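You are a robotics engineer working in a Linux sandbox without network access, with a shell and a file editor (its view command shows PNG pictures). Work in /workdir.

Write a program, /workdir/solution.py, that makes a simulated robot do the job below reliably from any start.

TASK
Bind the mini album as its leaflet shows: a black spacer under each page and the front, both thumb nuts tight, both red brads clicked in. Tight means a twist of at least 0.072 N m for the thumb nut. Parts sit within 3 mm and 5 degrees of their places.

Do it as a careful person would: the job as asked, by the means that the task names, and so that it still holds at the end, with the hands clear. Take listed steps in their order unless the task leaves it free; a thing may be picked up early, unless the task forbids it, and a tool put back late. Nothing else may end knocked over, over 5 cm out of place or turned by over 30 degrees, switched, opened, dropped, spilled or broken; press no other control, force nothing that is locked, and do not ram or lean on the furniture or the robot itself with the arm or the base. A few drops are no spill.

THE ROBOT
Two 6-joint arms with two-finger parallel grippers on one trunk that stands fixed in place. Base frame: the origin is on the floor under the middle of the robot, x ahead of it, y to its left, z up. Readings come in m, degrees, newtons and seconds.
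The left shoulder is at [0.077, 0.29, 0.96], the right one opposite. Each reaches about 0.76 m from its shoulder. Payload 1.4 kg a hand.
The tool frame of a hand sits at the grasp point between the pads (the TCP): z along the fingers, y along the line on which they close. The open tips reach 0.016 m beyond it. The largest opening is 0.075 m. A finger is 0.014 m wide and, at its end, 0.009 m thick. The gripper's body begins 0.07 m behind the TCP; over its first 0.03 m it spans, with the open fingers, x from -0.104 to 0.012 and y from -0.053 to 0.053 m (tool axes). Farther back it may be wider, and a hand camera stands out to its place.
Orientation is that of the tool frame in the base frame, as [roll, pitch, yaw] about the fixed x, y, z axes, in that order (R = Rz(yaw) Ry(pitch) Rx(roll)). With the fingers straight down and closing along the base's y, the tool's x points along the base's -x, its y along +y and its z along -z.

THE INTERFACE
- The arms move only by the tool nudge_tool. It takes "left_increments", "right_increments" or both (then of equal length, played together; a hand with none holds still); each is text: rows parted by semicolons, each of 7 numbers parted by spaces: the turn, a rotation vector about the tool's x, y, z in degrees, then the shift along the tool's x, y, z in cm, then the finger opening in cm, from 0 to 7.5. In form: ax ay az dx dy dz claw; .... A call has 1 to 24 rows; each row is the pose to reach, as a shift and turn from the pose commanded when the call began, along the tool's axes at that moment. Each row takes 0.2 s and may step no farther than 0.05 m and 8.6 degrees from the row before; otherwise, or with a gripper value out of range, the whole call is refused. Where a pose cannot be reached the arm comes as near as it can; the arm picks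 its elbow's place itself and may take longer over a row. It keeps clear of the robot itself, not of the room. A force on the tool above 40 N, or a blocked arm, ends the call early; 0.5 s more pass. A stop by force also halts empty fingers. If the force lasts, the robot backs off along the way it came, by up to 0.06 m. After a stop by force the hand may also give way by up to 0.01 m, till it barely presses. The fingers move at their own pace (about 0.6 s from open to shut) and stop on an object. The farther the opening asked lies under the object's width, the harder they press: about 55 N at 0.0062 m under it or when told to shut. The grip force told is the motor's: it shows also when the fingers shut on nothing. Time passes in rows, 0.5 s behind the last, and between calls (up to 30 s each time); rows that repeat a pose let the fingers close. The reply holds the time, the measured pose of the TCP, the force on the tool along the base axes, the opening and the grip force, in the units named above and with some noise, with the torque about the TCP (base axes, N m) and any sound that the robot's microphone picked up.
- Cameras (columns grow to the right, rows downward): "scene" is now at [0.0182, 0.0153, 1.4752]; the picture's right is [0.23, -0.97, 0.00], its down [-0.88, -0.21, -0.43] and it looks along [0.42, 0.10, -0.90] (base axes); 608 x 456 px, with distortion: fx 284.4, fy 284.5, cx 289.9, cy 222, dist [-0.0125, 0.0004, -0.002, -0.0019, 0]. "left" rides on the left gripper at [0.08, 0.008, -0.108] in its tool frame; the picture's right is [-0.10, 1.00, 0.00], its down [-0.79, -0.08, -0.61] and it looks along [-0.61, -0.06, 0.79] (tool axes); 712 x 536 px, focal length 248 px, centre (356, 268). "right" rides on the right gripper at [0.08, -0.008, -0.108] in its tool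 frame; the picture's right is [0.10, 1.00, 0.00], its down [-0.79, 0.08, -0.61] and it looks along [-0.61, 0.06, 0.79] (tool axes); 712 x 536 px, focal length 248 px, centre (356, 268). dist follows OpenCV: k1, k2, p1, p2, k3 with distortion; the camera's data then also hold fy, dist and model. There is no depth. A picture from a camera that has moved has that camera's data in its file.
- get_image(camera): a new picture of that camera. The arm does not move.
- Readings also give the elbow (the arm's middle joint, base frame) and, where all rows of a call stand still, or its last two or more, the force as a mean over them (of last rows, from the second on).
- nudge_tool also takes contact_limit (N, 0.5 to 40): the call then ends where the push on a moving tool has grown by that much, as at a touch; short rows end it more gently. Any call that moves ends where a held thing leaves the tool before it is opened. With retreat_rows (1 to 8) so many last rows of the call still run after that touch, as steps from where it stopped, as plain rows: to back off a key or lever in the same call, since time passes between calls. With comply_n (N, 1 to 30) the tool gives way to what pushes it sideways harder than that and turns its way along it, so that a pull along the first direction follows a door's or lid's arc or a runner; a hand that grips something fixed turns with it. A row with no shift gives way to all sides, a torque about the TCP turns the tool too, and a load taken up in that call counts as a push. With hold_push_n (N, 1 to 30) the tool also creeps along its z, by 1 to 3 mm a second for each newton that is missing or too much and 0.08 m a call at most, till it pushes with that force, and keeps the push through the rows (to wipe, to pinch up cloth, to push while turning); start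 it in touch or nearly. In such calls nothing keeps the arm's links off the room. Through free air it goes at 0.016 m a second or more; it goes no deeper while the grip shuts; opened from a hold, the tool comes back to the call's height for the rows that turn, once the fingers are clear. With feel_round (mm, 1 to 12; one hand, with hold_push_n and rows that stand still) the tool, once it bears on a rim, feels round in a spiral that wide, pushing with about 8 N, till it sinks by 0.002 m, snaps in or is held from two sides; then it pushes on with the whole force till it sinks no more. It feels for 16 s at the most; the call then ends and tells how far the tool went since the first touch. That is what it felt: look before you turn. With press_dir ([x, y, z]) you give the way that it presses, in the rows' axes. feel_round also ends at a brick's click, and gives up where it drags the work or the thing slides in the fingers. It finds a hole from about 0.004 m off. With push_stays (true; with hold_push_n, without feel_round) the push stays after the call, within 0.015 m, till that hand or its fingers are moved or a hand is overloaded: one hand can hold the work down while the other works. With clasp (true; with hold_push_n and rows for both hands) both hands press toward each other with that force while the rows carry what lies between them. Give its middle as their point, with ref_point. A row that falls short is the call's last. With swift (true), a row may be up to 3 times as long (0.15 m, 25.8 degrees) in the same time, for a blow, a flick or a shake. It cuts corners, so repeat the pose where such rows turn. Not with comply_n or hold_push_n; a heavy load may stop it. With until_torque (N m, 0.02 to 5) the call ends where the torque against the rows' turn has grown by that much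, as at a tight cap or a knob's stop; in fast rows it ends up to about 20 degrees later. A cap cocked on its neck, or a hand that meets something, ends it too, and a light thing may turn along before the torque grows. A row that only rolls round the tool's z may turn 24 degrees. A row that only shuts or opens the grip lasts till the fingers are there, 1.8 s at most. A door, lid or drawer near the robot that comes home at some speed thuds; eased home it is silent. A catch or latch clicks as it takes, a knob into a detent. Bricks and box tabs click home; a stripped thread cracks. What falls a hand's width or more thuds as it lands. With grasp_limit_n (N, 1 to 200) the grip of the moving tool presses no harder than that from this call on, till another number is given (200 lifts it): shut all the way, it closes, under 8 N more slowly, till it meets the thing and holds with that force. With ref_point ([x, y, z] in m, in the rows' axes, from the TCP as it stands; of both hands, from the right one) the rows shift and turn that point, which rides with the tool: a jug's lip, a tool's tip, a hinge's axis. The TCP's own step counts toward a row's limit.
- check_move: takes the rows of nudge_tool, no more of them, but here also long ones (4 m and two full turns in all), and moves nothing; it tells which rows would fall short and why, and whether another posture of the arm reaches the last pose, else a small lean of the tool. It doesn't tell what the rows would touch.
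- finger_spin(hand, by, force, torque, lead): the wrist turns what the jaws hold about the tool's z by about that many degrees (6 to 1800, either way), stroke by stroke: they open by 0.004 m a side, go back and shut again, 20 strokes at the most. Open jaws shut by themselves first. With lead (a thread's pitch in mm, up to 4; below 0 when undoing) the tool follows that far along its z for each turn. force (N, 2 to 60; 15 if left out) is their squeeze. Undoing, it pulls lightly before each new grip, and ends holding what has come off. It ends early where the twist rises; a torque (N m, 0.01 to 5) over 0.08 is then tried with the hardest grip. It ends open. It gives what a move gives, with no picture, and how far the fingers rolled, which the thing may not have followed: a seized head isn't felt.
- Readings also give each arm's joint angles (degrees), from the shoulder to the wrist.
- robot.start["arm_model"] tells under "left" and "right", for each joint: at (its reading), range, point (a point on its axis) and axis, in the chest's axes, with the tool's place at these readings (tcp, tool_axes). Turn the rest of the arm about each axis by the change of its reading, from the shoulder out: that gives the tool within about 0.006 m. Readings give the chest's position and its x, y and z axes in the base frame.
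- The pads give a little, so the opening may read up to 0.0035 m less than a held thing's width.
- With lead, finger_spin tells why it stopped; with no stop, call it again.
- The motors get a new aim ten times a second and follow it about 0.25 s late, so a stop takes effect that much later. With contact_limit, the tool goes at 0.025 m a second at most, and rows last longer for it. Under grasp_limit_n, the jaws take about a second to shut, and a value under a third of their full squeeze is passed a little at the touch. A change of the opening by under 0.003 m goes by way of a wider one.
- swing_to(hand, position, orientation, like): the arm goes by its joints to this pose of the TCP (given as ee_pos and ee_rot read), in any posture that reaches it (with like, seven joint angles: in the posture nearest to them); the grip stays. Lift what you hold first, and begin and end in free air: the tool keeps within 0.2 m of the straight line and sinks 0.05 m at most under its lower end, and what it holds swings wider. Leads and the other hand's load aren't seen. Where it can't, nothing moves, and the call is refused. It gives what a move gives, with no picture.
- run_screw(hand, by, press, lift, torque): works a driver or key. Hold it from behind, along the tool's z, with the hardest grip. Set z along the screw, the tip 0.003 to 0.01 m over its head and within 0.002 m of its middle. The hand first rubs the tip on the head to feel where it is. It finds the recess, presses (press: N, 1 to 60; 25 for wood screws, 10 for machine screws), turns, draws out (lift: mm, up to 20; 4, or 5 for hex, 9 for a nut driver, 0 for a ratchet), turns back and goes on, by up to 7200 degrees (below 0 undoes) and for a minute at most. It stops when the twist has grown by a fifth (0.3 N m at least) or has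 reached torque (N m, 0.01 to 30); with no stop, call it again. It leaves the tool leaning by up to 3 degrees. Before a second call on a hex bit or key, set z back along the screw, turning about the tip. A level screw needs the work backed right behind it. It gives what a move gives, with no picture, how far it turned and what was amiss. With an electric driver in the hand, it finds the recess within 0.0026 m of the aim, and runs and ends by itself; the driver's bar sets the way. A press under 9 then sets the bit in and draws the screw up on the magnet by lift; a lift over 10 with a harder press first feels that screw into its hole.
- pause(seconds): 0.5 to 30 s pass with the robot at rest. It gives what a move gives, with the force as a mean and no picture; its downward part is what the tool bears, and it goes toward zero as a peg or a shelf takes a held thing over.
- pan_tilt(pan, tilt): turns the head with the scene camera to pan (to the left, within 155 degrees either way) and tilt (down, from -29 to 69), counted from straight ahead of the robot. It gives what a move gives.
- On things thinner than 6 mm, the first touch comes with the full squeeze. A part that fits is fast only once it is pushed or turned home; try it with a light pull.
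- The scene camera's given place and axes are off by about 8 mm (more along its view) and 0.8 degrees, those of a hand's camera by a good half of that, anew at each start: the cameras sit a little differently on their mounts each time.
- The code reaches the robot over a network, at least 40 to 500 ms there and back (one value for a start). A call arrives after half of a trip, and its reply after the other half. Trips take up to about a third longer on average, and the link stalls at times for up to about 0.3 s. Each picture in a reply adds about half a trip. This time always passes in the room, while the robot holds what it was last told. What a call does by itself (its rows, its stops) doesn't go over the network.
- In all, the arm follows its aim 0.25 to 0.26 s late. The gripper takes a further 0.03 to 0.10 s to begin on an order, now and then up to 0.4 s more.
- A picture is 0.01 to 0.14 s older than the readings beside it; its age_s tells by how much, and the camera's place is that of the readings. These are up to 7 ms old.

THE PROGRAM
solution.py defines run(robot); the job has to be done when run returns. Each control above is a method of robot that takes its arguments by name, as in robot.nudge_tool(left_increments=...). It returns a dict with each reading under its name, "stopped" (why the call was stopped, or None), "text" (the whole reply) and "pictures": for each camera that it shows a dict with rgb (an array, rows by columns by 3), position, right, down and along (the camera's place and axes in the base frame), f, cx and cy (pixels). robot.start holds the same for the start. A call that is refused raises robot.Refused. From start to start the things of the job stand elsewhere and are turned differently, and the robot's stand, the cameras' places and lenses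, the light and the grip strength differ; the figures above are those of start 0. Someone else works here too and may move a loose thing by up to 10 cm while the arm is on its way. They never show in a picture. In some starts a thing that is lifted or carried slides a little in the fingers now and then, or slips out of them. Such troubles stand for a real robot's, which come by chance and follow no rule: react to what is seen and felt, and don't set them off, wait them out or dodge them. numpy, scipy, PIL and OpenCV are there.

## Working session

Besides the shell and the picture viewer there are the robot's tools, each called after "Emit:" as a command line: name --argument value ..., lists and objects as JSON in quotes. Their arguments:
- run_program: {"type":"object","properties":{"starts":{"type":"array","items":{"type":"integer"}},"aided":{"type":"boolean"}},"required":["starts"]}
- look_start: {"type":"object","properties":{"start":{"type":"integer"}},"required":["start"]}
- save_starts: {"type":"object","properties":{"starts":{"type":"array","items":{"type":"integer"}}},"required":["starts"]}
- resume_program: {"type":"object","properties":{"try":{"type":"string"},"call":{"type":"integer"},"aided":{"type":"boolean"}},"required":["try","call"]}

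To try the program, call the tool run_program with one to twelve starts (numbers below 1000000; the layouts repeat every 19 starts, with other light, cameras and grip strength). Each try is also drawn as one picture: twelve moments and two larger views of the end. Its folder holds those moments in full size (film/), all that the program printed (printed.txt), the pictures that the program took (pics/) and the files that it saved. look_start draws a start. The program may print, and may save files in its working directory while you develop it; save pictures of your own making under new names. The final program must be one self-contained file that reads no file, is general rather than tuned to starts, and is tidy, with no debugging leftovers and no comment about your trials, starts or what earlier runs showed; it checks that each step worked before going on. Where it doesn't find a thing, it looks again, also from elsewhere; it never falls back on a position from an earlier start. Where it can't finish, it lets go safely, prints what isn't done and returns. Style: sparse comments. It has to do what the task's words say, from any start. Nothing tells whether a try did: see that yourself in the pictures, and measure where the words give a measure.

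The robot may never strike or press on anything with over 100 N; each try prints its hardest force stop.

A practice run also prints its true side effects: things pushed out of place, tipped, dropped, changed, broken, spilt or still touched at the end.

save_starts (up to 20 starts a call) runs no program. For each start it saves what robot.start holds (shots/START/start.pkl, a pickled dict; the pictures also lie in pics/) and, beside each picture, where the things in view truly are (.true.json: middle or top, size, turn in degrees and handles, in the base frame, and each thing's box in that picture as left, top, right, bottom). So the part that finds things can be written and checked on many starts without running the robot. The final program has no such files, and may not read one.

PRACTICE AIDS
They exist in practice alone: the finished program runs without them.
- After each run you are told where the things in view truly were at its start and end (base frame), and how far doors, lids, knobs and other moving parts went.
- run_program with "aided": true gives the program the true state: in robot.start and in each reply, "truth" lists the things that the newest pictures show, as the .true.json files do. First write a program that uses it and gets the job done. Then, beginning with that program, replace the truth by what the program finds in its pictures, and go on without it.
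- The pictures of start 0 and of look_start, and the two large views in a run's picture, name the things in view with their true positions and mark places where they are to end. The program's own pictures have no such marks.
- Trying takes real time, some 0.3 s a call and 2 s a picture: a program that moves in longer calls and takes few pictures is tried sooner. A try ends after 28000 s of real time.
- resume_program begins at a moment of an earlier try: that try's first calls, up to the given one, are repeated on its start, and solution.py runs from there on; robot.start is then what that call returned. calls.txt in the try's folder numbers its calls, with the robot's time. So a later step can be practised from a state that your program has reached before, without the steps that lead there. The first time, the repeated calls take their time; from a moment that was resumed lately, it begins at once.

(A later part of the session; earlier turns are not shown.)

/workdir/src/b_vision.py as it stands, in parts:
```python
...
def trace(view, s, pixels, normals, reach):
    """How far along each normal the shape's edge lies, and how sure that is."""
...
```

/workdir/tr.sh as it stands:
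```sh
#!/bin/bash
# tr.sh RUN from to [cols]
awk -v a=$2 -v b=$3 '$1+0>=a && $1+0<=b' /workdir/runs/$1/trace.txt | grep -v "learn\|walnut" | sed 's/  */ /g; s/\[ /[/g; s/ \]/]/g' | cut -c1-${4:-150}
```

Emit:
run_program --starts '[0,3,15,14,17,4,5,7,1,2,6,8]' --aided true

```text
start 0: the program ran to its end; ended at 452 s after 257 calls; force stops 0; side effects: album nut1 is still touched; picture: runs/014_start0/film.png
truly, at the start (base frame, m): spacer strip middle [0.412, 0.16, 0.76], turned 38.0 degrees; album page middle [0.259, 0.115, 0.761], turned -143.0 degrees; spacer strip middle [0.441, 0.123, 0.76], turned 38.0 degrees; album page middle [0.59, -0.182, 0.761], turned 58.0 degrees; spacer strip middle [0.47, 0.086, 0.76], turned 38.0 degrees; album page middle [0.514, -0.134, 0.761], turned 58.0 degrees; spacer strip middle [0.498, 0.049, 0.76], turned 38.0 degrees; album page middle [0.206, 0.188, 0.761], turned -143.0 degrees; spacer strip middle [0.527, 0.012, 0.76], turned 38.0 degrees; album front middle [0.328, 0.275, 0.759], turned -45.0 degrees; thumb nut middle [0.578, -0.046, 0.752], turned -148.0 degrees; berry brad middle [0.624, -0.009, 0.757], turned -148.0 degrees; thumb nut middle [0.683, -0.138, 0.752], turned -134.0 degrees; berry brad middle [0.65, -0.052, 0.757], turned -148.0 degrees; page rest middle [0.233, 0.152, 0.751], turned -53.0 degrees; album back middle [0.377, -0.026, 0.778], turned -45.0 degrees
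truly, at the end (base frame, m): spacer strip middle [0.408, 0.166, 0.76], turned 54.0 degrees; album page middle [0.259, 0.115, 0.761], turned -143.0 degrees; spacer strip middle [0.429, 0.13, 0.76], turned 75.0 degrees; album page middle [0.59, -0.182, 0.761], turned 58.0 degrees; spacer strip middle [0.472, 0.08, 0.76], turned 65.0 degrees; album page middle [0.514, -0.134, 0.761], turned 58.0 degrees; spacer strip middle [0.498, 0.05, 0.76], turned 44.0 degrees; album page middle [0.206, 0.188, 0.761], turned -143.0 degrees; spacer strip middle [0.527, 0.012, 0.76], turned 38.0 degrees; album front middle [0.328, 0.275, 0.759], turned -45.0 degrees; thumb nut middle [0.356, 0.031, 0.8], turned -74.0 degrees; thumb nut middle [0.683, -0.138, 0.752], turned -134.0 degrees; album back middle [0.344, -0.012, 0.781], turned -78.0 degrees; spacer rest middle [0.47, 0.086, 0.751], turned -52.0 degrees; page rest middle [0.233, 0.152, 0.751], turned -53.0 degrees; page rest middle [0.552, -0.158, 0.751], turned -32.0 degrees
truly, parts that move: red gift box right lid wing turns from 90 (shut) to 0 (open) degrees: 0 at the start, 0 to 0 on the way, 0 at the end
the right arm was stopped: stopped in row 16 (right hand): the held thing left the tool; the commanded pose is now the measured one
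cap; left 1

start 3: the program ran to its end; ended at 164 s after 93 calls; force stops 0; side effects: none; picture: runs/014_start3/film.png
truly, at the start (base frame, m): spacer strip middle [0.411, 0.158, 0.76], turned 40.0 degrees; album page middle [0.268, 0.111, 0.761], turned -138.0 degrees; spacer strip middle [0.441, 0.122, 0.76], turned 40.0 degrees; album page middle [0.556, -0.195, 0.761], turned 50.0 degrees; spacer strip middle [0.471, 0.086, 0.76], turned 40.0 degrees; album page middle [0.487, -0.137, 0.761], turned 50.0 degrees; spacer strip middle [0.501, 0.05, 0.76], turned 40.0 degrees; album page middle [0.208, 0.178, 0.761], turned -138.0 degrees; spacer strip middle [0.532, 0.014, 0.76], turned 40.0 degrees; album front middle [0.3, 0.264, 0.759], turned -51.0 degrees; thumb nut middle [0.592, -0.1, 0.752], turned -112.0 degrees; berry brad middle [0.637, -0.021, 0.757], turned -139.0 degrees; thumb nut middle [0.652, -0.123, 0.752], turned -115.0 degrees; berry brad middle [0.67, -0.059, 0.757], turned -139.0 degrees; page rest middle [0.238, 0.144, 0.751], turned -48.0 degrees; cover rest middle [0.3, 0.264, 0.751], turned 39.0 degrees
truly, at the end (base frame, m): spacer strip middle [0.411, 0.158, 0.76], turned 40.0 degrees; album page middle [0.268, 0.111, 0.761], turned -138.0 degrees; spacer strip middle [0.441, 0.122, 0.76], turned 40.0 degrees; album page middle [0.556, -0.195, 0.761], turned 50.0 degrees; spacer strip middle [0.471, 0.086, 0.76], turned 40.0 degrees; album page middle [0.487, -0.137, 0.761], turned 50.0 degrees; spacer strip middle [0.491, 0.052, 0.761], turned 70.0 degrees; album page middle [0.208, 0.178, 0.761], turned -138.0 degrees; spacer strip middle [0.532, 0.014, 0.76], turned 40.0 degrees; album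 front middle [0.3, 0.264, 0.759], turned -51.0 degrees; thumb nut middle [0.366, 0.016, 0.767], turned 154.0 degrees; berry brad middle [0.637, -0.021, 0.757], turned -139.0 degrees; album back middle [0.41, -0.021, 0.78], turned -14.0 degrees; spacer rest middle [0.471, 0.086, 0.751], turned -50.0 degrees; page rest middle [0.238, 0.144, 0.751], turned -48.0 degrees; page rest middle [0.522, -0.166, 0.751], turned -40.0 degrees
truly, parts that move: red gift box right lid wing turns from 90 (shut) to 0 (open) degrees: 0 at the start, 0 to 0 on the way, 0 at the end; red gift box right back ear turns from 90 (shut) to 0 (open) degrees: 0 at the start, 0 to 0 on the way, 0 at the end
the nut is not on its post
cap; left 1

start 15: the program ran to its end; ended at 453 s after 245 calls; force stops 0; side effects: album nut1 is still touched; picture: runs/014_start15/film.png
truly, at the start (base frame, m): spacer strip middle [0.407, 0.148, 0.76], turned 49.0 degrees; album page middle [0.271, 0.14, 0.761], turned -133.0 degrees; spacer strip middle [0.442, 0.117, 0.76], turned 49.0 degrees; album page middle [0.594, -0.196, 0.761], turned 41.0 degrees; spacer strip middle [0.477, 0.086, 0.76], turned 49.0 degrees; album page middle [0.534, -0.128, 0.761], turned 41.0 degrees; spacer strip middle [0.512, 0.055, 0.76], turned 49.0 degrees; album page middle [0.205, 0.202, 0.761], turned -133.0 degrees; spacer strip middle [0.548, 0.024, 0.76], turned 49.0 degrees; album front middle [0.326, 0.277, 0.759], turned -48.0 degrees; thumb nut middle [0.598, -0.027, 0.752], turned -140.0 degrees; berry brad middle [0.662, -0.107, 0.757], turned -116.0 degrees; thumb nut middle [0.616, -0.067, 0.752], turned -106.0 degrees; berry brad middle [0.707, -0.129, 0.757],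 turned -116.0 degrees; page rest middle [0.238, 0.171, 0.751], turned -43.0 degrees; cover rest middle [0.326, 0.277, 0.751], turned 42.0 degrees
truly, at the end (base frame, m): spacer strip middle [0.408, 0.148, 0.76], turned 49.0 degrees; album page middle [0.271, 0.14, 0.761], turned -133.0 degrees; spacer strip middle [0.433, 0.119, 0.76], turned 69.0 degrees; album page middle [0.594, -0.196, 0.761], turned 41.0 degrees; spacer strip middle [0.476, 0.084, 0.76], turned 61.0 degrees; album page middle [0.534, -0.128, 0.761], turned 41.0 degrees; spacer strip middle [0.512, 0.055, 0.76], turned 49.0 degrees; album page middle [0.205, 0.202, 0.761], turned -133.0 degrees; spacer strip middle [0.548, 0.024, 0.76], turned 49.0 degrees; album front middle [0.326, 0.277, 0.759], turned -48.0 degrees; thumb nut middle [0.364, 0.013, 0.804], turned 56.0 degrees; thumb nut middle [0.616, -0.067, 0.752], turned -106.0 degrees; berry brad middle [0.707, -0.129, 0.757], turned -116.0 degrees; album back middle [0.408, 0.021, 0.785], turned 38.0 degrees; spacer rest middle [0.477, 0.086, 0.751], turned -41.0 degrees; page rest middle [0.238, 0.171, 0.751], turned -43.0 degrees
truly, parts that move: red gift box right lid wing turns from 90 (shut) to 0 (open) degrees: 0 at the start, 0 to 0 on the way, 0 at the end
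the right arm was stopped: stopped in row 20 (right hand): the held thing left the tool; the commanded pose is now the measured one
the right arm was stopped: stopped in row 2 (right hand): the held thing left the tool; the commanded pose is now the measured one
cap; left 1

start 14: the program ran to its end; ended at 135 s after 81 calls; force stops 0; side effects: none; picture: runs/014_start14/film.png
truly, at the start (base frame, m): spacer strip middle [0.407, 0.134, 0.76], turned 49.0 degrees; album page middle [0.279, 0.135, 0.761], turned -137.0 degrees; spacer strip middle [0.443, 0.104, 0.76], turned 49.0 degrees; album page middle [0.577, -0.221, 0.761], turned 32.0 degrees; spacer strip middle [0.478, 0.073, 0.76], turned 49.0 degrees; album page middle [0.53, -0.144, 0.761], turned 32.0 degrees; spacer strip middle [0.514, 0.042, 0.76], turned 49.0 degrees; album page middle [0.218, 0.201, 0.761], turned -137.0 degrees; spacer strip middle [0.549, 0.011, 0.76], turned 49.0 degrees; album front middle [0.317, 0.271, 0.759], turned -51.0 degrees; thumb nut middle [0.484, -0.076, 0.752], turned -151.0 degrees; berry brad middle [0.69, -0.048, 0.757], turned -144.0 degrees; thumb nut middle [0.602, -0.07, 0.752], turned -110.0 degrees; berry brad middle [0.719, -0.088, 0.757], turned -144.0 degrees; page rest middle [0.248, 0.168, 0.751], turned -47.0 degrees; album back middle [0.377, -0.026, 0.778], turned -45.0 degrees
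truly, at the end (base frame, m): spacer strip middle [0.407, 0.134, 0.76], turned 49.0 degrees; album page middle [0.279, 0.135, 0.761], turned -137.0 degrees; spacer strip middle [0.443, 0.104, 0.76], turned 49.0 degrees; album page middle [0.577, -0.221, 0.761], turned 32.0 degrees; spacer strip middle [0.478, 0.073, 0.76], turned 49.0 degrees; album page middle [0.53, -0.144, 0.761], turned 32.0 degrees; spacer strip middle [0.514, 0.042, 0.76], turned 49.0 degrees; album page middle [0.218, 0.201, 0.761], turned -137.0 degrees; spacer strip middle [0.549, 0.011, 0.76], turned 49.0 degrees; album front middle [0.317, 0.271, 0.759], turned -51.0 degrees; thumb nut middle [0.321, 0.056, 0.755], turned 175.0 degrees; berry brad middle [0.69, -0.048, 0.757], turned -144.0 degrees; berry brad middle [0.719, -0.088, 0.757], turned -144.0 degrees; album back middle [0.377, -0.026, 0.778], turned -45.0 degrees; spacer rest middle [0.478, 0.073, 0.751], turned -41.0 degrees; page rest middle [0.248, 0.168, 0.751], turned -47.0 degrees
truly, parts that move: red gift box right lid wing turns from 90 (shut) to 0 (open) degrees: 0 at the start, 0 to 0 on the way, 0 at the end
the nut is not on its post
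cap; left 1

start 17: the program ran to its end; ended at 353 s after 186 calls; force stops 0; side effects: none; picture: runs/014_start17/film.png
truly, at the start (base frame, m): spacer strip middle [0.41, 0.146, 0.76], turned 39.0 degrees; album page middle [0.267, 0.076, 0.761], turned -134.0 degrees; spacer strip middle [0.439, 0.11, 0.76], turned 39.0 degrees; album page middle [0.589, -0.202, 0.761], turned 42.0 degrees; spacer strip middle [0.468, 0.073, 0.76], turned 39.0 degrees; album page middle [0.529, -0.135, 0.761], turned 42.0 degrees; spacer strip middle [0.498, 0.036, 0.76], turned 39.0 degrees; album page middle [0.202, 0.138, 0.761], turned -134.0 degrees; spacer strip middle [0.527, -0.001, 0.76], turned 39.0 degrees; album front middle [0.325, 0.256, 0.759], turned -59.0 degrees; thumb nut middle [0.619, -0.057, 0.752], turned -95.0 degrees; berry brad middle [0.651, -0.021, 0.757], turned -135.0 degrees; thumb nut middle [0.661, -0.092, 0.752], turned -146.0 degrees; berry brad middle [0.686, -0.056, 0.757], turned -135.0 degrees; page rest middle [0.234, 0.107, 0.751], turned -44.0 degrees; cover rest middle [0.325, 0.256, 0.751], turned 31.0 degrees
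truly, at the end (base frame, m): spacer strip middle [0.41, 0.146, 0.76], turned 39.0 degrees; album page middle [0.263, 0.084, 0.761], turned -137.0 degrees; spacer strip middle [0.439, 0.11, 0.76], turned 39.0 degrees; album page middle [0.589, -0.202, 0.761], turned 42.0 degrees; spacer strip middle [0.468, 0.073, 0.76], turned 39.0 degrees; album page middle [0.529, -0.135, 0.761], turned 42.0 degrees; spacer strip middle [0.497, 0.037, 0.76], turned 40.0 degrees; album page middle [0.202, 0.138, 0.761], turned -134.0 degrees; spacer strip middle [0.527, -0.001, 0.76], turned 39.0 degrees; album front middle [0.325, 0.256, 0.759], turned -59.0 degrees; thumb nut middle [0.619, -0.057, 0.752], turned -95.0 degrees; berry brad middle [0.651, -0.021, 0.757], turned -135.0 degrees; thumb nut middle [0.358, 0.014, 0.8], turned -133.0 degrees; berry brad middle [0.686, -0.056, 0.757], turned -135.0 degrees; album back middle [0.314, 0.009, 0.781], turned -146.0 degrees; spacer rest middle [0.468, 0.073, 0.751], turned -51.0 degrees
truly, parts that move: red gift box right lid wing turns from 90 (shut) to 0 (open) degrees: 0 at the start, 0 to 0 on the way, 0 at the end; red gift box right back ear turns from 90 (shut) to 0 (open) degrees: 0 at the start, 0 to 0 on the way, 0 at the end
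the nut is not on its post
cap; left 1

start 4: the program ran to its end; ended at 385 s after 179 calls; force stops 0; side effects: none; picture: runs/014_start4/film.png
truly, at the start (base frame, m): spacer strip middle [0.398, 0.142, 0.76], turned 51.0 degrees; album page middle [0.276, 0.13, 0.761], turned -129.0 degrees; spacer strip middle [0.434, 0.112, 0.76], turned 51.0 degrees; album page middle [0.574, -0.19, 0.761], turned 41.0 degrees; spacer strip middle [0.471, 0.083, 0.76], turned 51.0 degrees; album page middle [0.514, -0.123, 0.761], turned 41.0 degrees; spacer strip middle [0.507, 0.053, 0.76], turned 51.0 degrees; album page middle [0.206, 0.187, 0.761], turned -129.0 degrees; spacer strip middle [0.543, 0.023, 0.76], turned 51.0 degrees; album front middle [0.33, 0.281, 0.759], turned -74.0 degrees; thumb nut middle [0.582, -0.061, 0.752], turned -139.0 degrees; berry brad middle [0.617, 0.001, 0.757], turned -145.0 degrees; thumb nut middle [0.679, -0.113, 0.752], turned -117.0 degrees; berry brad middle [0.646, -0.04, 0.757], turned -145.0 degrees; page rest middle [0.241, 0.158, 0.751], turned -39.0 degrees; album back middle [0.377, -0.026, 0.778], turned -45.0 degrees
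truly, at the end (base frame, m): spacer strip middle [0.408, 0.15, 0.76], turned 59.0 degrees; album page middle [0.276, 0.13, 0.761], turned -129.0 degrees; spacer strip middle [0.439, 0.111, 0.76], turned 62.0 degrees; album page middle [0.574, -0.19, 0.761], turned 41.0 degrees; spacer strip middle [0.471, 0.083, 0.76], turned 51.0 degrees; album page middle [0.514, -0.123, 0.761], turned 41.0 degrees; spacer strip middle [0.507, 0.053, 0.76], turned 51.0 degrees; album page middle [0.206, 0.187, 0.761], turned -129.0 degrees; spacer strip middle [0.543, 0.023, 0.76], turned 51.0 degrees; album front middle [0.33, 0.281, 0.759], turned -74.0 degrees; thumb nut middle [0.582, -0.061, 0.752], turned -139.0 degrees; berry brad middle [0.617, 0.001, 0.757], turned -145.0 degrees; thumb nut middle [0.374, 0.024, 0.803], turned 157.0 degrees; berry brad middle [0.646, -0.04, 0.757], turned -145.0 degrees; album back middle [0.365, 0.064, 0.777], turned 123.0 degrees; spacer rest middle [0.471, 0.083, 0.751], turned -39.0 degrees
truly, parts that move: red gift box right lid wing turns from 90 (shut) to 0 (open) degrees: 0 at the start, 0 to 0 on the way, 0 at the end
the nut is not on its post
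cap; left 1

start 5: the program ran to its end; ended at 346 s after 183 calls; force stops 0; side effects: none; picture: runs/014_start5/film.png
truly, at the start (base frame, m): spacer strip middle [0.427, 0.142, 0.76], turned 48.0 degrees; album page middle [0.282, 0.1, 0.761], turned -126.0 degrees; spacer strip middle [0.461, 0.11, 0.76], turned 48.0 degrees; album page middle [0.591, -0.221, 0.761], turned 40.0 degrees; spacer strip middle [0.496, 0.078, 0.76], turned 48.0 degrees; album page middle [0.534, -0.151, 0.761], turned 40.0 degrees; spacer strip middle [0.531, 0.047, 0.76], turned 48.0 degrees; album page middle [0.209, 0.152, 0.761], turned -126.0 degrees; spacer strip middle [0.566, 0.015, 0.76], turned 48.0 degrees; album front middle [0.327, 0.228, 0.759], turned -44.0 degrees; thumb nut middle [0.506, -0.051, 0.752], turned -121.0 degrees; berry brad middle [0.689, -0.055, 0.757], turned -141.0 degrees; thumb nut middle [0.678, -0.125, 0.752], turned -127.0 degrees; berry brad middle [0.721, -0.094, 0.757], turned -141.0 degrees; page rest middle [0.245, 0.126, 0.751], turned -36.0 degrees; cover rest middle [0.327, 0.228, 0.751], turned 46.0 degrees
truly, at the end (base frame, m): spacer strip middle [0.427, 0.142, 0.76], turned 48.0 degrees; album page middle [0.309, 0.144, 0.758], turned -120.0 degrees; spacer strip middle [0.455, 0.111, 0.76], turned 64.0 degrees; spacer strip middle [0.488, 0.08, 0.76], turned 69.0 degrees; album page middle [0.534, -0.151, 0.761], turned 40.0 degrees; spacer strip middle [0.531, 0.047, 0.76], turned 48.0 degrees; album page middle [0.209, 0.152, 0.761], turned -126.0 degrees; spacer strip middle [0.566, 0.015, 0.76], turned 48.0 degrees; album front middle [0.333, 0.242, 0.759], turned -31.0 degrees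; thumb nut middle [0.506, -0.051, 0.752], turned -121.0 degrees; berry brad middle [0.689, -0.055, 0.757], turned -141.0 degrees; thumb nut middle [0.361, 0.021, 0.8], turned -92.0 degrees; berry brad middle [0.721, -0.094, 0.757], turned -141.0 degrees; album back middle [0.324, -0.005, 0.781], turned -118.0 degrees; spacer rest middle [0.496, 0.078, 0.751], turned -42.0 degrees; page rest middle [0.245, 0.126, 0.751], turned -36.0 degrees
truly, parts that move: red gift box right lid wing turns from 90 (shut) to 0 (open) degrees: 0 at the start, 0 to 0 on the way, 0 at the end
the nut is not on its post
cap; left 1

start 7: the program ran to its end; ended at 374 s after 210 calls; force stops 0; side effects: none; picture: runs/014_start7/film.png
truly, at the start (base frame, m): spacer strip middle [0.422, 0.133, 0.76], turned 48.0 degrees; album page middle [0.257, 0.102, 0.761], turned -153.0 degrees; spacer strip middle [0.458, 0.102, 0.76], turned 48.0 degrees; album page middle [0.579, -0.232, 0.761], turned 46.0 degrees; spacer strip middle [0.493, 0.071, 0.76], turned 48.0 degrees; album page middle [0.514, -0.169, 0.761], turned 46.0 degrees; spacer strip middle [0.528, 0.04, 0.76], turned 48.0 degrees; album page middle [0.217, 0.183, 0.761], turned -153.0 degrees; spacer strip middle [0.563, 0.008, 0.76], turned 48.0 degrees; album front middle [0.339, 0.239, 0.759], turned -36.0 degrees; thumb nut middle [0.486, -0.093, 0.752], turned -125.0 degrees; berry brad middle [0.679, -0.069, 0.757], turned -114.0 degrees; thumb nut middle [0.608, -0.128, 0.752], turned -150.0 degrees; berry brad middle [0.724, -0.09, 0.757], turned -114.0 degrees; page rest middle [0.237, 0.142, 0.751], turned -63.0 degrees; cover rest middle [0.339, 0.239, 0.751], turned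 54.0 degrees
truly, at the end (base frame, m): spacer strip middle [0.435, 0.138, 0.76], turned 76.0 degrees; album page middle [0.257, 0.102, 0.761], turned -153.0 degrees; spacer strip middle [0.463, 0.098, 0.76], turned 66.0 degrees; album page middle [0.579, -0.232, 0.761], turned 46.0 degrees; spacer strip middle [0.487, 0.072, 0.76], turned 62.0 degrees; album page middle [0.514, -0.169, 0.761], turned 46.0 degrees; spacer strip middle [0.528, 0.04, 0.76], turned 48.0 degrees; album page middle [0.217, 0.183, 0.761], turned -153.0 degrees; spacer strip middle [0.563, 0.008, 0.76], turned 48.0 degrees; album front middle [0.339, 0.239, 0.759], turned -36.0 degrees; thumb nut middle [0.381, -0.002, 0.798], turned -15.0 degrees; berry brad middle [0.679, -0.069, 0.757], turned -114.0 degrees; berry brad middle [0.724, -0.09, 0.757], turned -114.0 degrees; album back middle [0.396, -0.045, 0.78], turned -44.0 degrees; spacer rest middle [0.493, 0.071, 0.751], turned -42.0 degrees; page rest middle [0.237, 0.142, 0.751], turned -63.0 degrees
truly, parts that move: red gift box right lid wing turns from 90 (shut) to 0 (open) degrees: 0 at the start, 0 to 0 on the way, 0 at the end; red gift box right back ear turns from 90 (shut) to 0 (open) degrees: 0 at the start, 0 to 0 on the way, 0 at the end
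the right arm was stopped: stopped in row 9 (right hand): the held thing left the tool; the commanded pose is now the measured one
the nut is not on its post
cap; left 1

start 1: the program ran to its end; ended at 455 s after 222 calls; force stops 0; side effects: album spacer2 is still touched; picture: runs/014_start1/film.png
truly, at the start (base frame, m): spacer strip middle [0.414, 0.131, 0.76], turned 45.0 degrees; album page middle [0.276, 0.109, 0.761], turned -144.0 degrees; spacer strip middle [0.447, 0.098, 0.76], turned 45.0 degrees; album page middle [0.59, -0.218, 0.761], turned 53.0 degrees; spacer strip middle [0.481, 0.065, 0.76], turned 45.0 degrees; album page middle [0.518, -0.164, 0.761], turned 53.0 degrees; spacer strip middle [0.514, 0.031, 0.76], turned 45.0 degrees; album page middle [0.223, 0.181, 0.761], turned -144.0 degrees; spacer strip middle [0.547, -0.002, 0.76], turned 45.0 degrees; album front middle [0.321, 0.259, 0.759], turned -38.0 degrees; thumb nut middle [0.599, -0.039, 0.752], turned -105.0 degrees; berry brad middle [0.634, -0.072, 0.757], turned -131.0 degrees; thumb nut middle [0.59, -0.096, 0.752], turned -135.0 degrees; berry brad middle [0.671, -0.105, 0.757], turned -131.0 degrees; page rest middle [0.249, 0.145, 0.751], turned -54.0 degrees; album back middle [0.377, -0.026, 0.778], turned -45.0 degrees
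truly, at the end (base frame, m): spacer strip middle [0.414, 0.131, 0.76], turned 45.0 degrees; album page middle [0.376, -0.026, 0.767], turned -45.0 degrees; spacer strip middle [0.39, -0.011, 0.798], turned -44.0 degrees; album page middle [0.376, -0.027, 0.772], turned -45.0 degrees; spacer strip middle [0.391, -0.012, 0.774], turned -45.0 degrees; album page middle [0.376, -0.026, 0.778], turned -45.0 degrees; spacer strip middle [0.391, -0.011, 0.768], turned -45.0 degrees; album page middle [0.223, 0.181, 0.761], turned -144.0 degrees; spacer strip middle [0.391, -0.012, 0.762], turned -45.0 degrees; album front middle [0.321, 0.259, 0.759], turned -38.0 degrees; thumb nut middle [0.599, -0.039, 0.752], turned -105.0 degrees; berry brad middle [0.634, -0.072, 0.757], turned -131.0 degrees; album back middle [0.376, -0.026, 0.778], turned -45.0 degrees; spacer rest middle [0.481, 0.065, 0.751], turned -45.0 degrees; page rest middle [0.249, 0.145, 0.751], turned -54.0 degrees; page rest middle [0.554, -0.191, 0.751], turned -37.0 degrees
truly, parts that move: red gift box right lid wing turns from 90 (shut) to 0 (open) degrees: 0 at the start, 0 to 0 on the way, 0 at the end
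cap; left 8

start 2: the program ran to its end; ended at 451 s after 228 calls; force stops 0; side effects: album spacer2 is still touched; picture: runs/014_start2/film.png
truly, at the start (base frame, m): spacer strip middle [0.404, 0.128, 0.76], turned 45.0 degrees; album page middle [0.282, 0.093, 0.761], turned -135.0 degrees; spacer strip middle [0.437, 0.095, 0.76], turned 45.0 degrees; album page middle [0.585, -0.208, 0.761], turned 52.0 degrees; spacer strip middle [0.47, 0.062, 0.76], turned 45.0 degrees; album page middle [0.514, -0.153, 0.761], turned 52.0 degrees; spacer strip middle [0.504, 0.029, 0.76], turned 45.0 degrees; album page middle [0.219, 0.157, 0.761], turned -135.0 degrees; spacer strip middle [0.537, -0.004, 0.76], turned 45.0 degrees; album front middle [0.327, 0.229, 0.759], turned -29.0 degrees; thumb nut middle [0.619, -0.065, 0.752], turned -148.0 degrees; berry brad middle [0.635, -0.006, 0.757], turned -140.0 degrees; thumb nut middle [0.646, -0.097, 0.752], turned -113.0 degrees; berry brad middle [0.667, -0.044, 0.757], turned -140.0 degrees; page rest middle [0.25, 0.125, 0.751], turned -45.0 degrees; cover rest middle [0.327, 0.229, 0.751], turned 61.0 degrees
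truly, at the end (base frame, m): spacer strip middle [0.404, 0.128, 0.76], turned 45.0 degrees; album page middle [0.377, -0.026, 0.767], turned -45.0 degrees; spacer strip middle [0.383, -0.022, 0.815], turned -46.0 degrees; album page middle [0.377, -0.027, 0.772], turned -45.0 degrees; spacer strip middle [0.391, -0.012, 0.774], turned -44.0 degrees; album page middle [0.377, -0.027, 0.778], turned -45.0 degrees; spacer strip middle [0.391, -0.012, 0.768], turned 135.0 degrees; album page middle [0.219, 0.157, 0.761], turned -135.0 degrees; spacer strip middle [0.391, -0.012, 0.762], turned 135.0 degrees; album front middle [0.327, 0.229, 0.759], turned -29.0 degrees; thumb nut middle [0.619, -0.065, 0.752], turned -148.0 degrees; berry brad middle [0.635, -0.006, 0.757], turned -140.0 degrees; thumb nut middle [0.646, -0.097, 0.752], turned -113.0 degrees; berry brad middle [0.667, -0.044, 0.757], turned -140.0 degrees; album back middle [0.377, -0.026, 0.778], turned -45.0 degrees; spacer rest middle [0.47, 0.062, 0.751], turned -45.0 degrees
truly, parts that move: red gift box right lid wing turns from 90 (shut) to 0 (open) degrees: 0 at the start, 0 to 0 on the way, 0 at the end; red gift box right inner wall turns from 90 (shut) to 0 (open) degrees: 0 at the start, 0 to 0 on the way, 0 at the end; red gift box right outer wall turns from 90 (shut) to 0 (open) degrees: -0 at the start, -0 to -0 on the way, -0 at the end; red gift box lid turns from 90 (shut) to 0 (open) degrees: -0 at the start, -0 to -0 on the way, -0 at the end
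cap; left 8

start 6: the program ran to its end; ended at 453 s after 199 calls; force stops 0; side effects: none; picture: runs/014_start6/film.png
truly, at the start (base frame, m): spacer strip middle [0.42, 0.136, 0.76], turned 45.0 degrees; album page middle [0.266, 0.115, 0.761], turned -136.0 degrees; spacer strip middle [0.453, 0.103, 0.76], turned 45.0 degrees; album page middle [0.572, -0.21, 0.761], turned 42.0 degrees; spacer strip middle [0.487, 0.07, 0.76], turned 45.0 degrees; album page middle [0.512, -0.143, 0.761], turned 42.0 degrees; spacer strip middle [0.52, 0.036, 0.76], turned 45.0 degrees; album page middle [0.203, 0.18, 0.761], turned -136.0 degrees; spacer strip middle [0.553, 0.003, 0.76], turned 45.0 degrees; album front middle [0.343, 0.235, 0.759], turned -54.0 degrees; thumb nut middle [0.599, -0.056, 0.752], turned -131.0 degrees; berry brad middle [0.619, -0.106, 0.757], turned -119.0 degrees; thumb nut middle [0.626, 0.015, 0.752], turned -122.0 degrees; berry brad middle [0.662, -0.131, 0.757], turned -119.0 degrees; cover rest middle [0.343, 0.235, 0.751], turned 36.0 degrees; album back middle [0.377, -0.026, 0.778], turned -45.0 degrees
truly, at the end (base frame, m): spacer strip middle [0.42, 0.136, 0.76], turned 45.0 degrees; album page middle [0.376, -0.027, 0.767], turned -45.0 degrees; spacer strip middle [0.453, 0.103, 0.76], turned 45.0 degrees; album page middle [0.376, -0.027, 0.773], turned -45.0 degrees; spacer strip middle [0.391, -0.012, 0.774], turned -45.0 degrees; album page middle [0.377, -0.026, 0.778], turned -45.0 degrees; spacer strip middle [0.391, -0.012, 0.768], turned -45.0 degrees; album page middle [0.203, 0.18, 0.761], turned -136.0 degrees; spacer strip middle [0.391, -0.012, 0.762], turned -45.0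 degrees; album front middle [0.343, 0.235, 0.759], turned -54.0 degrees; thumb nut middle [0.599, -0.056, 0.752], turned -131.0 degrees; thumb nut middle [0.626, 0.015, 0.752], turned -122.0 degrees; spacer rest middle [0.487, 0.07, 0.751], turned -45.0 degrees; album back middle [0.376, -0.026, 0.778], turned -45.0 degrees; cover rest middle [0.343, 0.235, 0.751], turned 36.0 degrees; mini album leaflet middle [0.621, 0.21, 0.878], turned -45.0 degrees
truly, parts that move: red gift box right lid wing turns from 90 (shut) to 0 (open) degrees: 0 at the start, 0 to 0 on the way, 0 at the end; red gift box lid turns from 90 (shut) to 0 (open) degrees: -0 at the start, -0 to -0 on the way, -0 at the end
cap; left 8

start 8: the program ran to its end; ended at 458 s after 227 calls; force stops 0; side effects: none; picture: runs/014_start8/film.png
truly, at the start (base frame, m): spacer strip middle [0.428, 0.125, 0.76], turned 45.0 degrees; album page middle [0.272, 0.127, 0.761], turned -137.0 degrees; spacer strip middle [0.461, 0.092, 0.76], turned 45.0 degrees; album page middle [0.572, -0.208, 0.761], turned 45.0 degrees; spacer strip middle [0.495, 0.059, 0.76], turned 45.0 degrees; album page middle [0.509, -0.144, 0.761], turned 45.0 degrees; spacer strip middle [0.528, 0.026, 0.76], turned 45.0 degrees; album page middle [0.211, 0.193, 0.761], turned -137.0 degrees; spacer strip middle [0.561, -0.008, 0.76], turned 45.0 degrees; album front middle [0.36, 0.218, 0.759], turned -37.0 degrees; thumb nut middle [0.599, -0.069, 0.752], turned -115.0 degrees; berry brad middle [0.656, -0.053, 0.757], turned -129.0 degrees; thumb nut middle [0.664, -0.159, 0.752], turned -146.0 degrees; berry brad middle [0.694, -0.085, 0.757], turned -129.0 degrees; page rest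 middle [0.242, 0.16, 0.751], turned -47.0 degrees; cover rest middle [0.36, 0.218, 0.751], turned 53.0 degrees
truly, at the end (base frame, m): spacer strip middle [0.428, 0.125, 0.76], turned 45.0 degrees; album page middle [0.376, -0.027, 0.767], turned -45.0 degrees; spacer strip middle [0.39, -0.012, 0.78], turned -45.0 degrees; album page middle [0.376, -0.026, 0.772], turned -45.0 degrees; spacer strip middle [0.391, -0.012, 0.774], turned -45.0 degrees; album page middle [0.377, -0.026, 0.778], turned -45.0 degrees; spacer strip middle [0.39, -0.012, 0.768], turned -45.0 degrees; album page middle [0.211, 0.193, 0.761], turned -137.0 degrees; spacer strip middle [0.39, -0.012, 0.762], turned -45.0 degrees; album front middle [0.36, 0.218, 0.759], turned -37.0 degrees; thumb nut middle [0.599, -0.069, 0.752], turned -115.0 degrees; berry brad middle [0.656, -0.053, 0.757], turned -129.0 degrees; berry brad middle [0.694, -0.085, 0.757], turned -129.0 degrees; album back middle [0.376, -0.026, 0.778], turned -45.0 degrees; spacer rest middle [0.495, 0.059, 0.751], turned -45.0 degrees; page rest middle [0.242, 0.16, 0.751], turned -47.0 degrees
truly, parts that move: red gift box right lid wing turns from 90 (shut) to 0 (open) degrees: 0 at the start, 0 to 0 on the way, 0 at the end; red gift box right inner wall turns from 90 (shut) to 0 (open) degrees: 0 at the start, 0 to 0 on the way, 0 at the end; red gift box lid turns from 90 (shut) to 0 (open) degrees: -0 at the start, -0 to -0 on the way, -0 at the end
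cap; left 7
```

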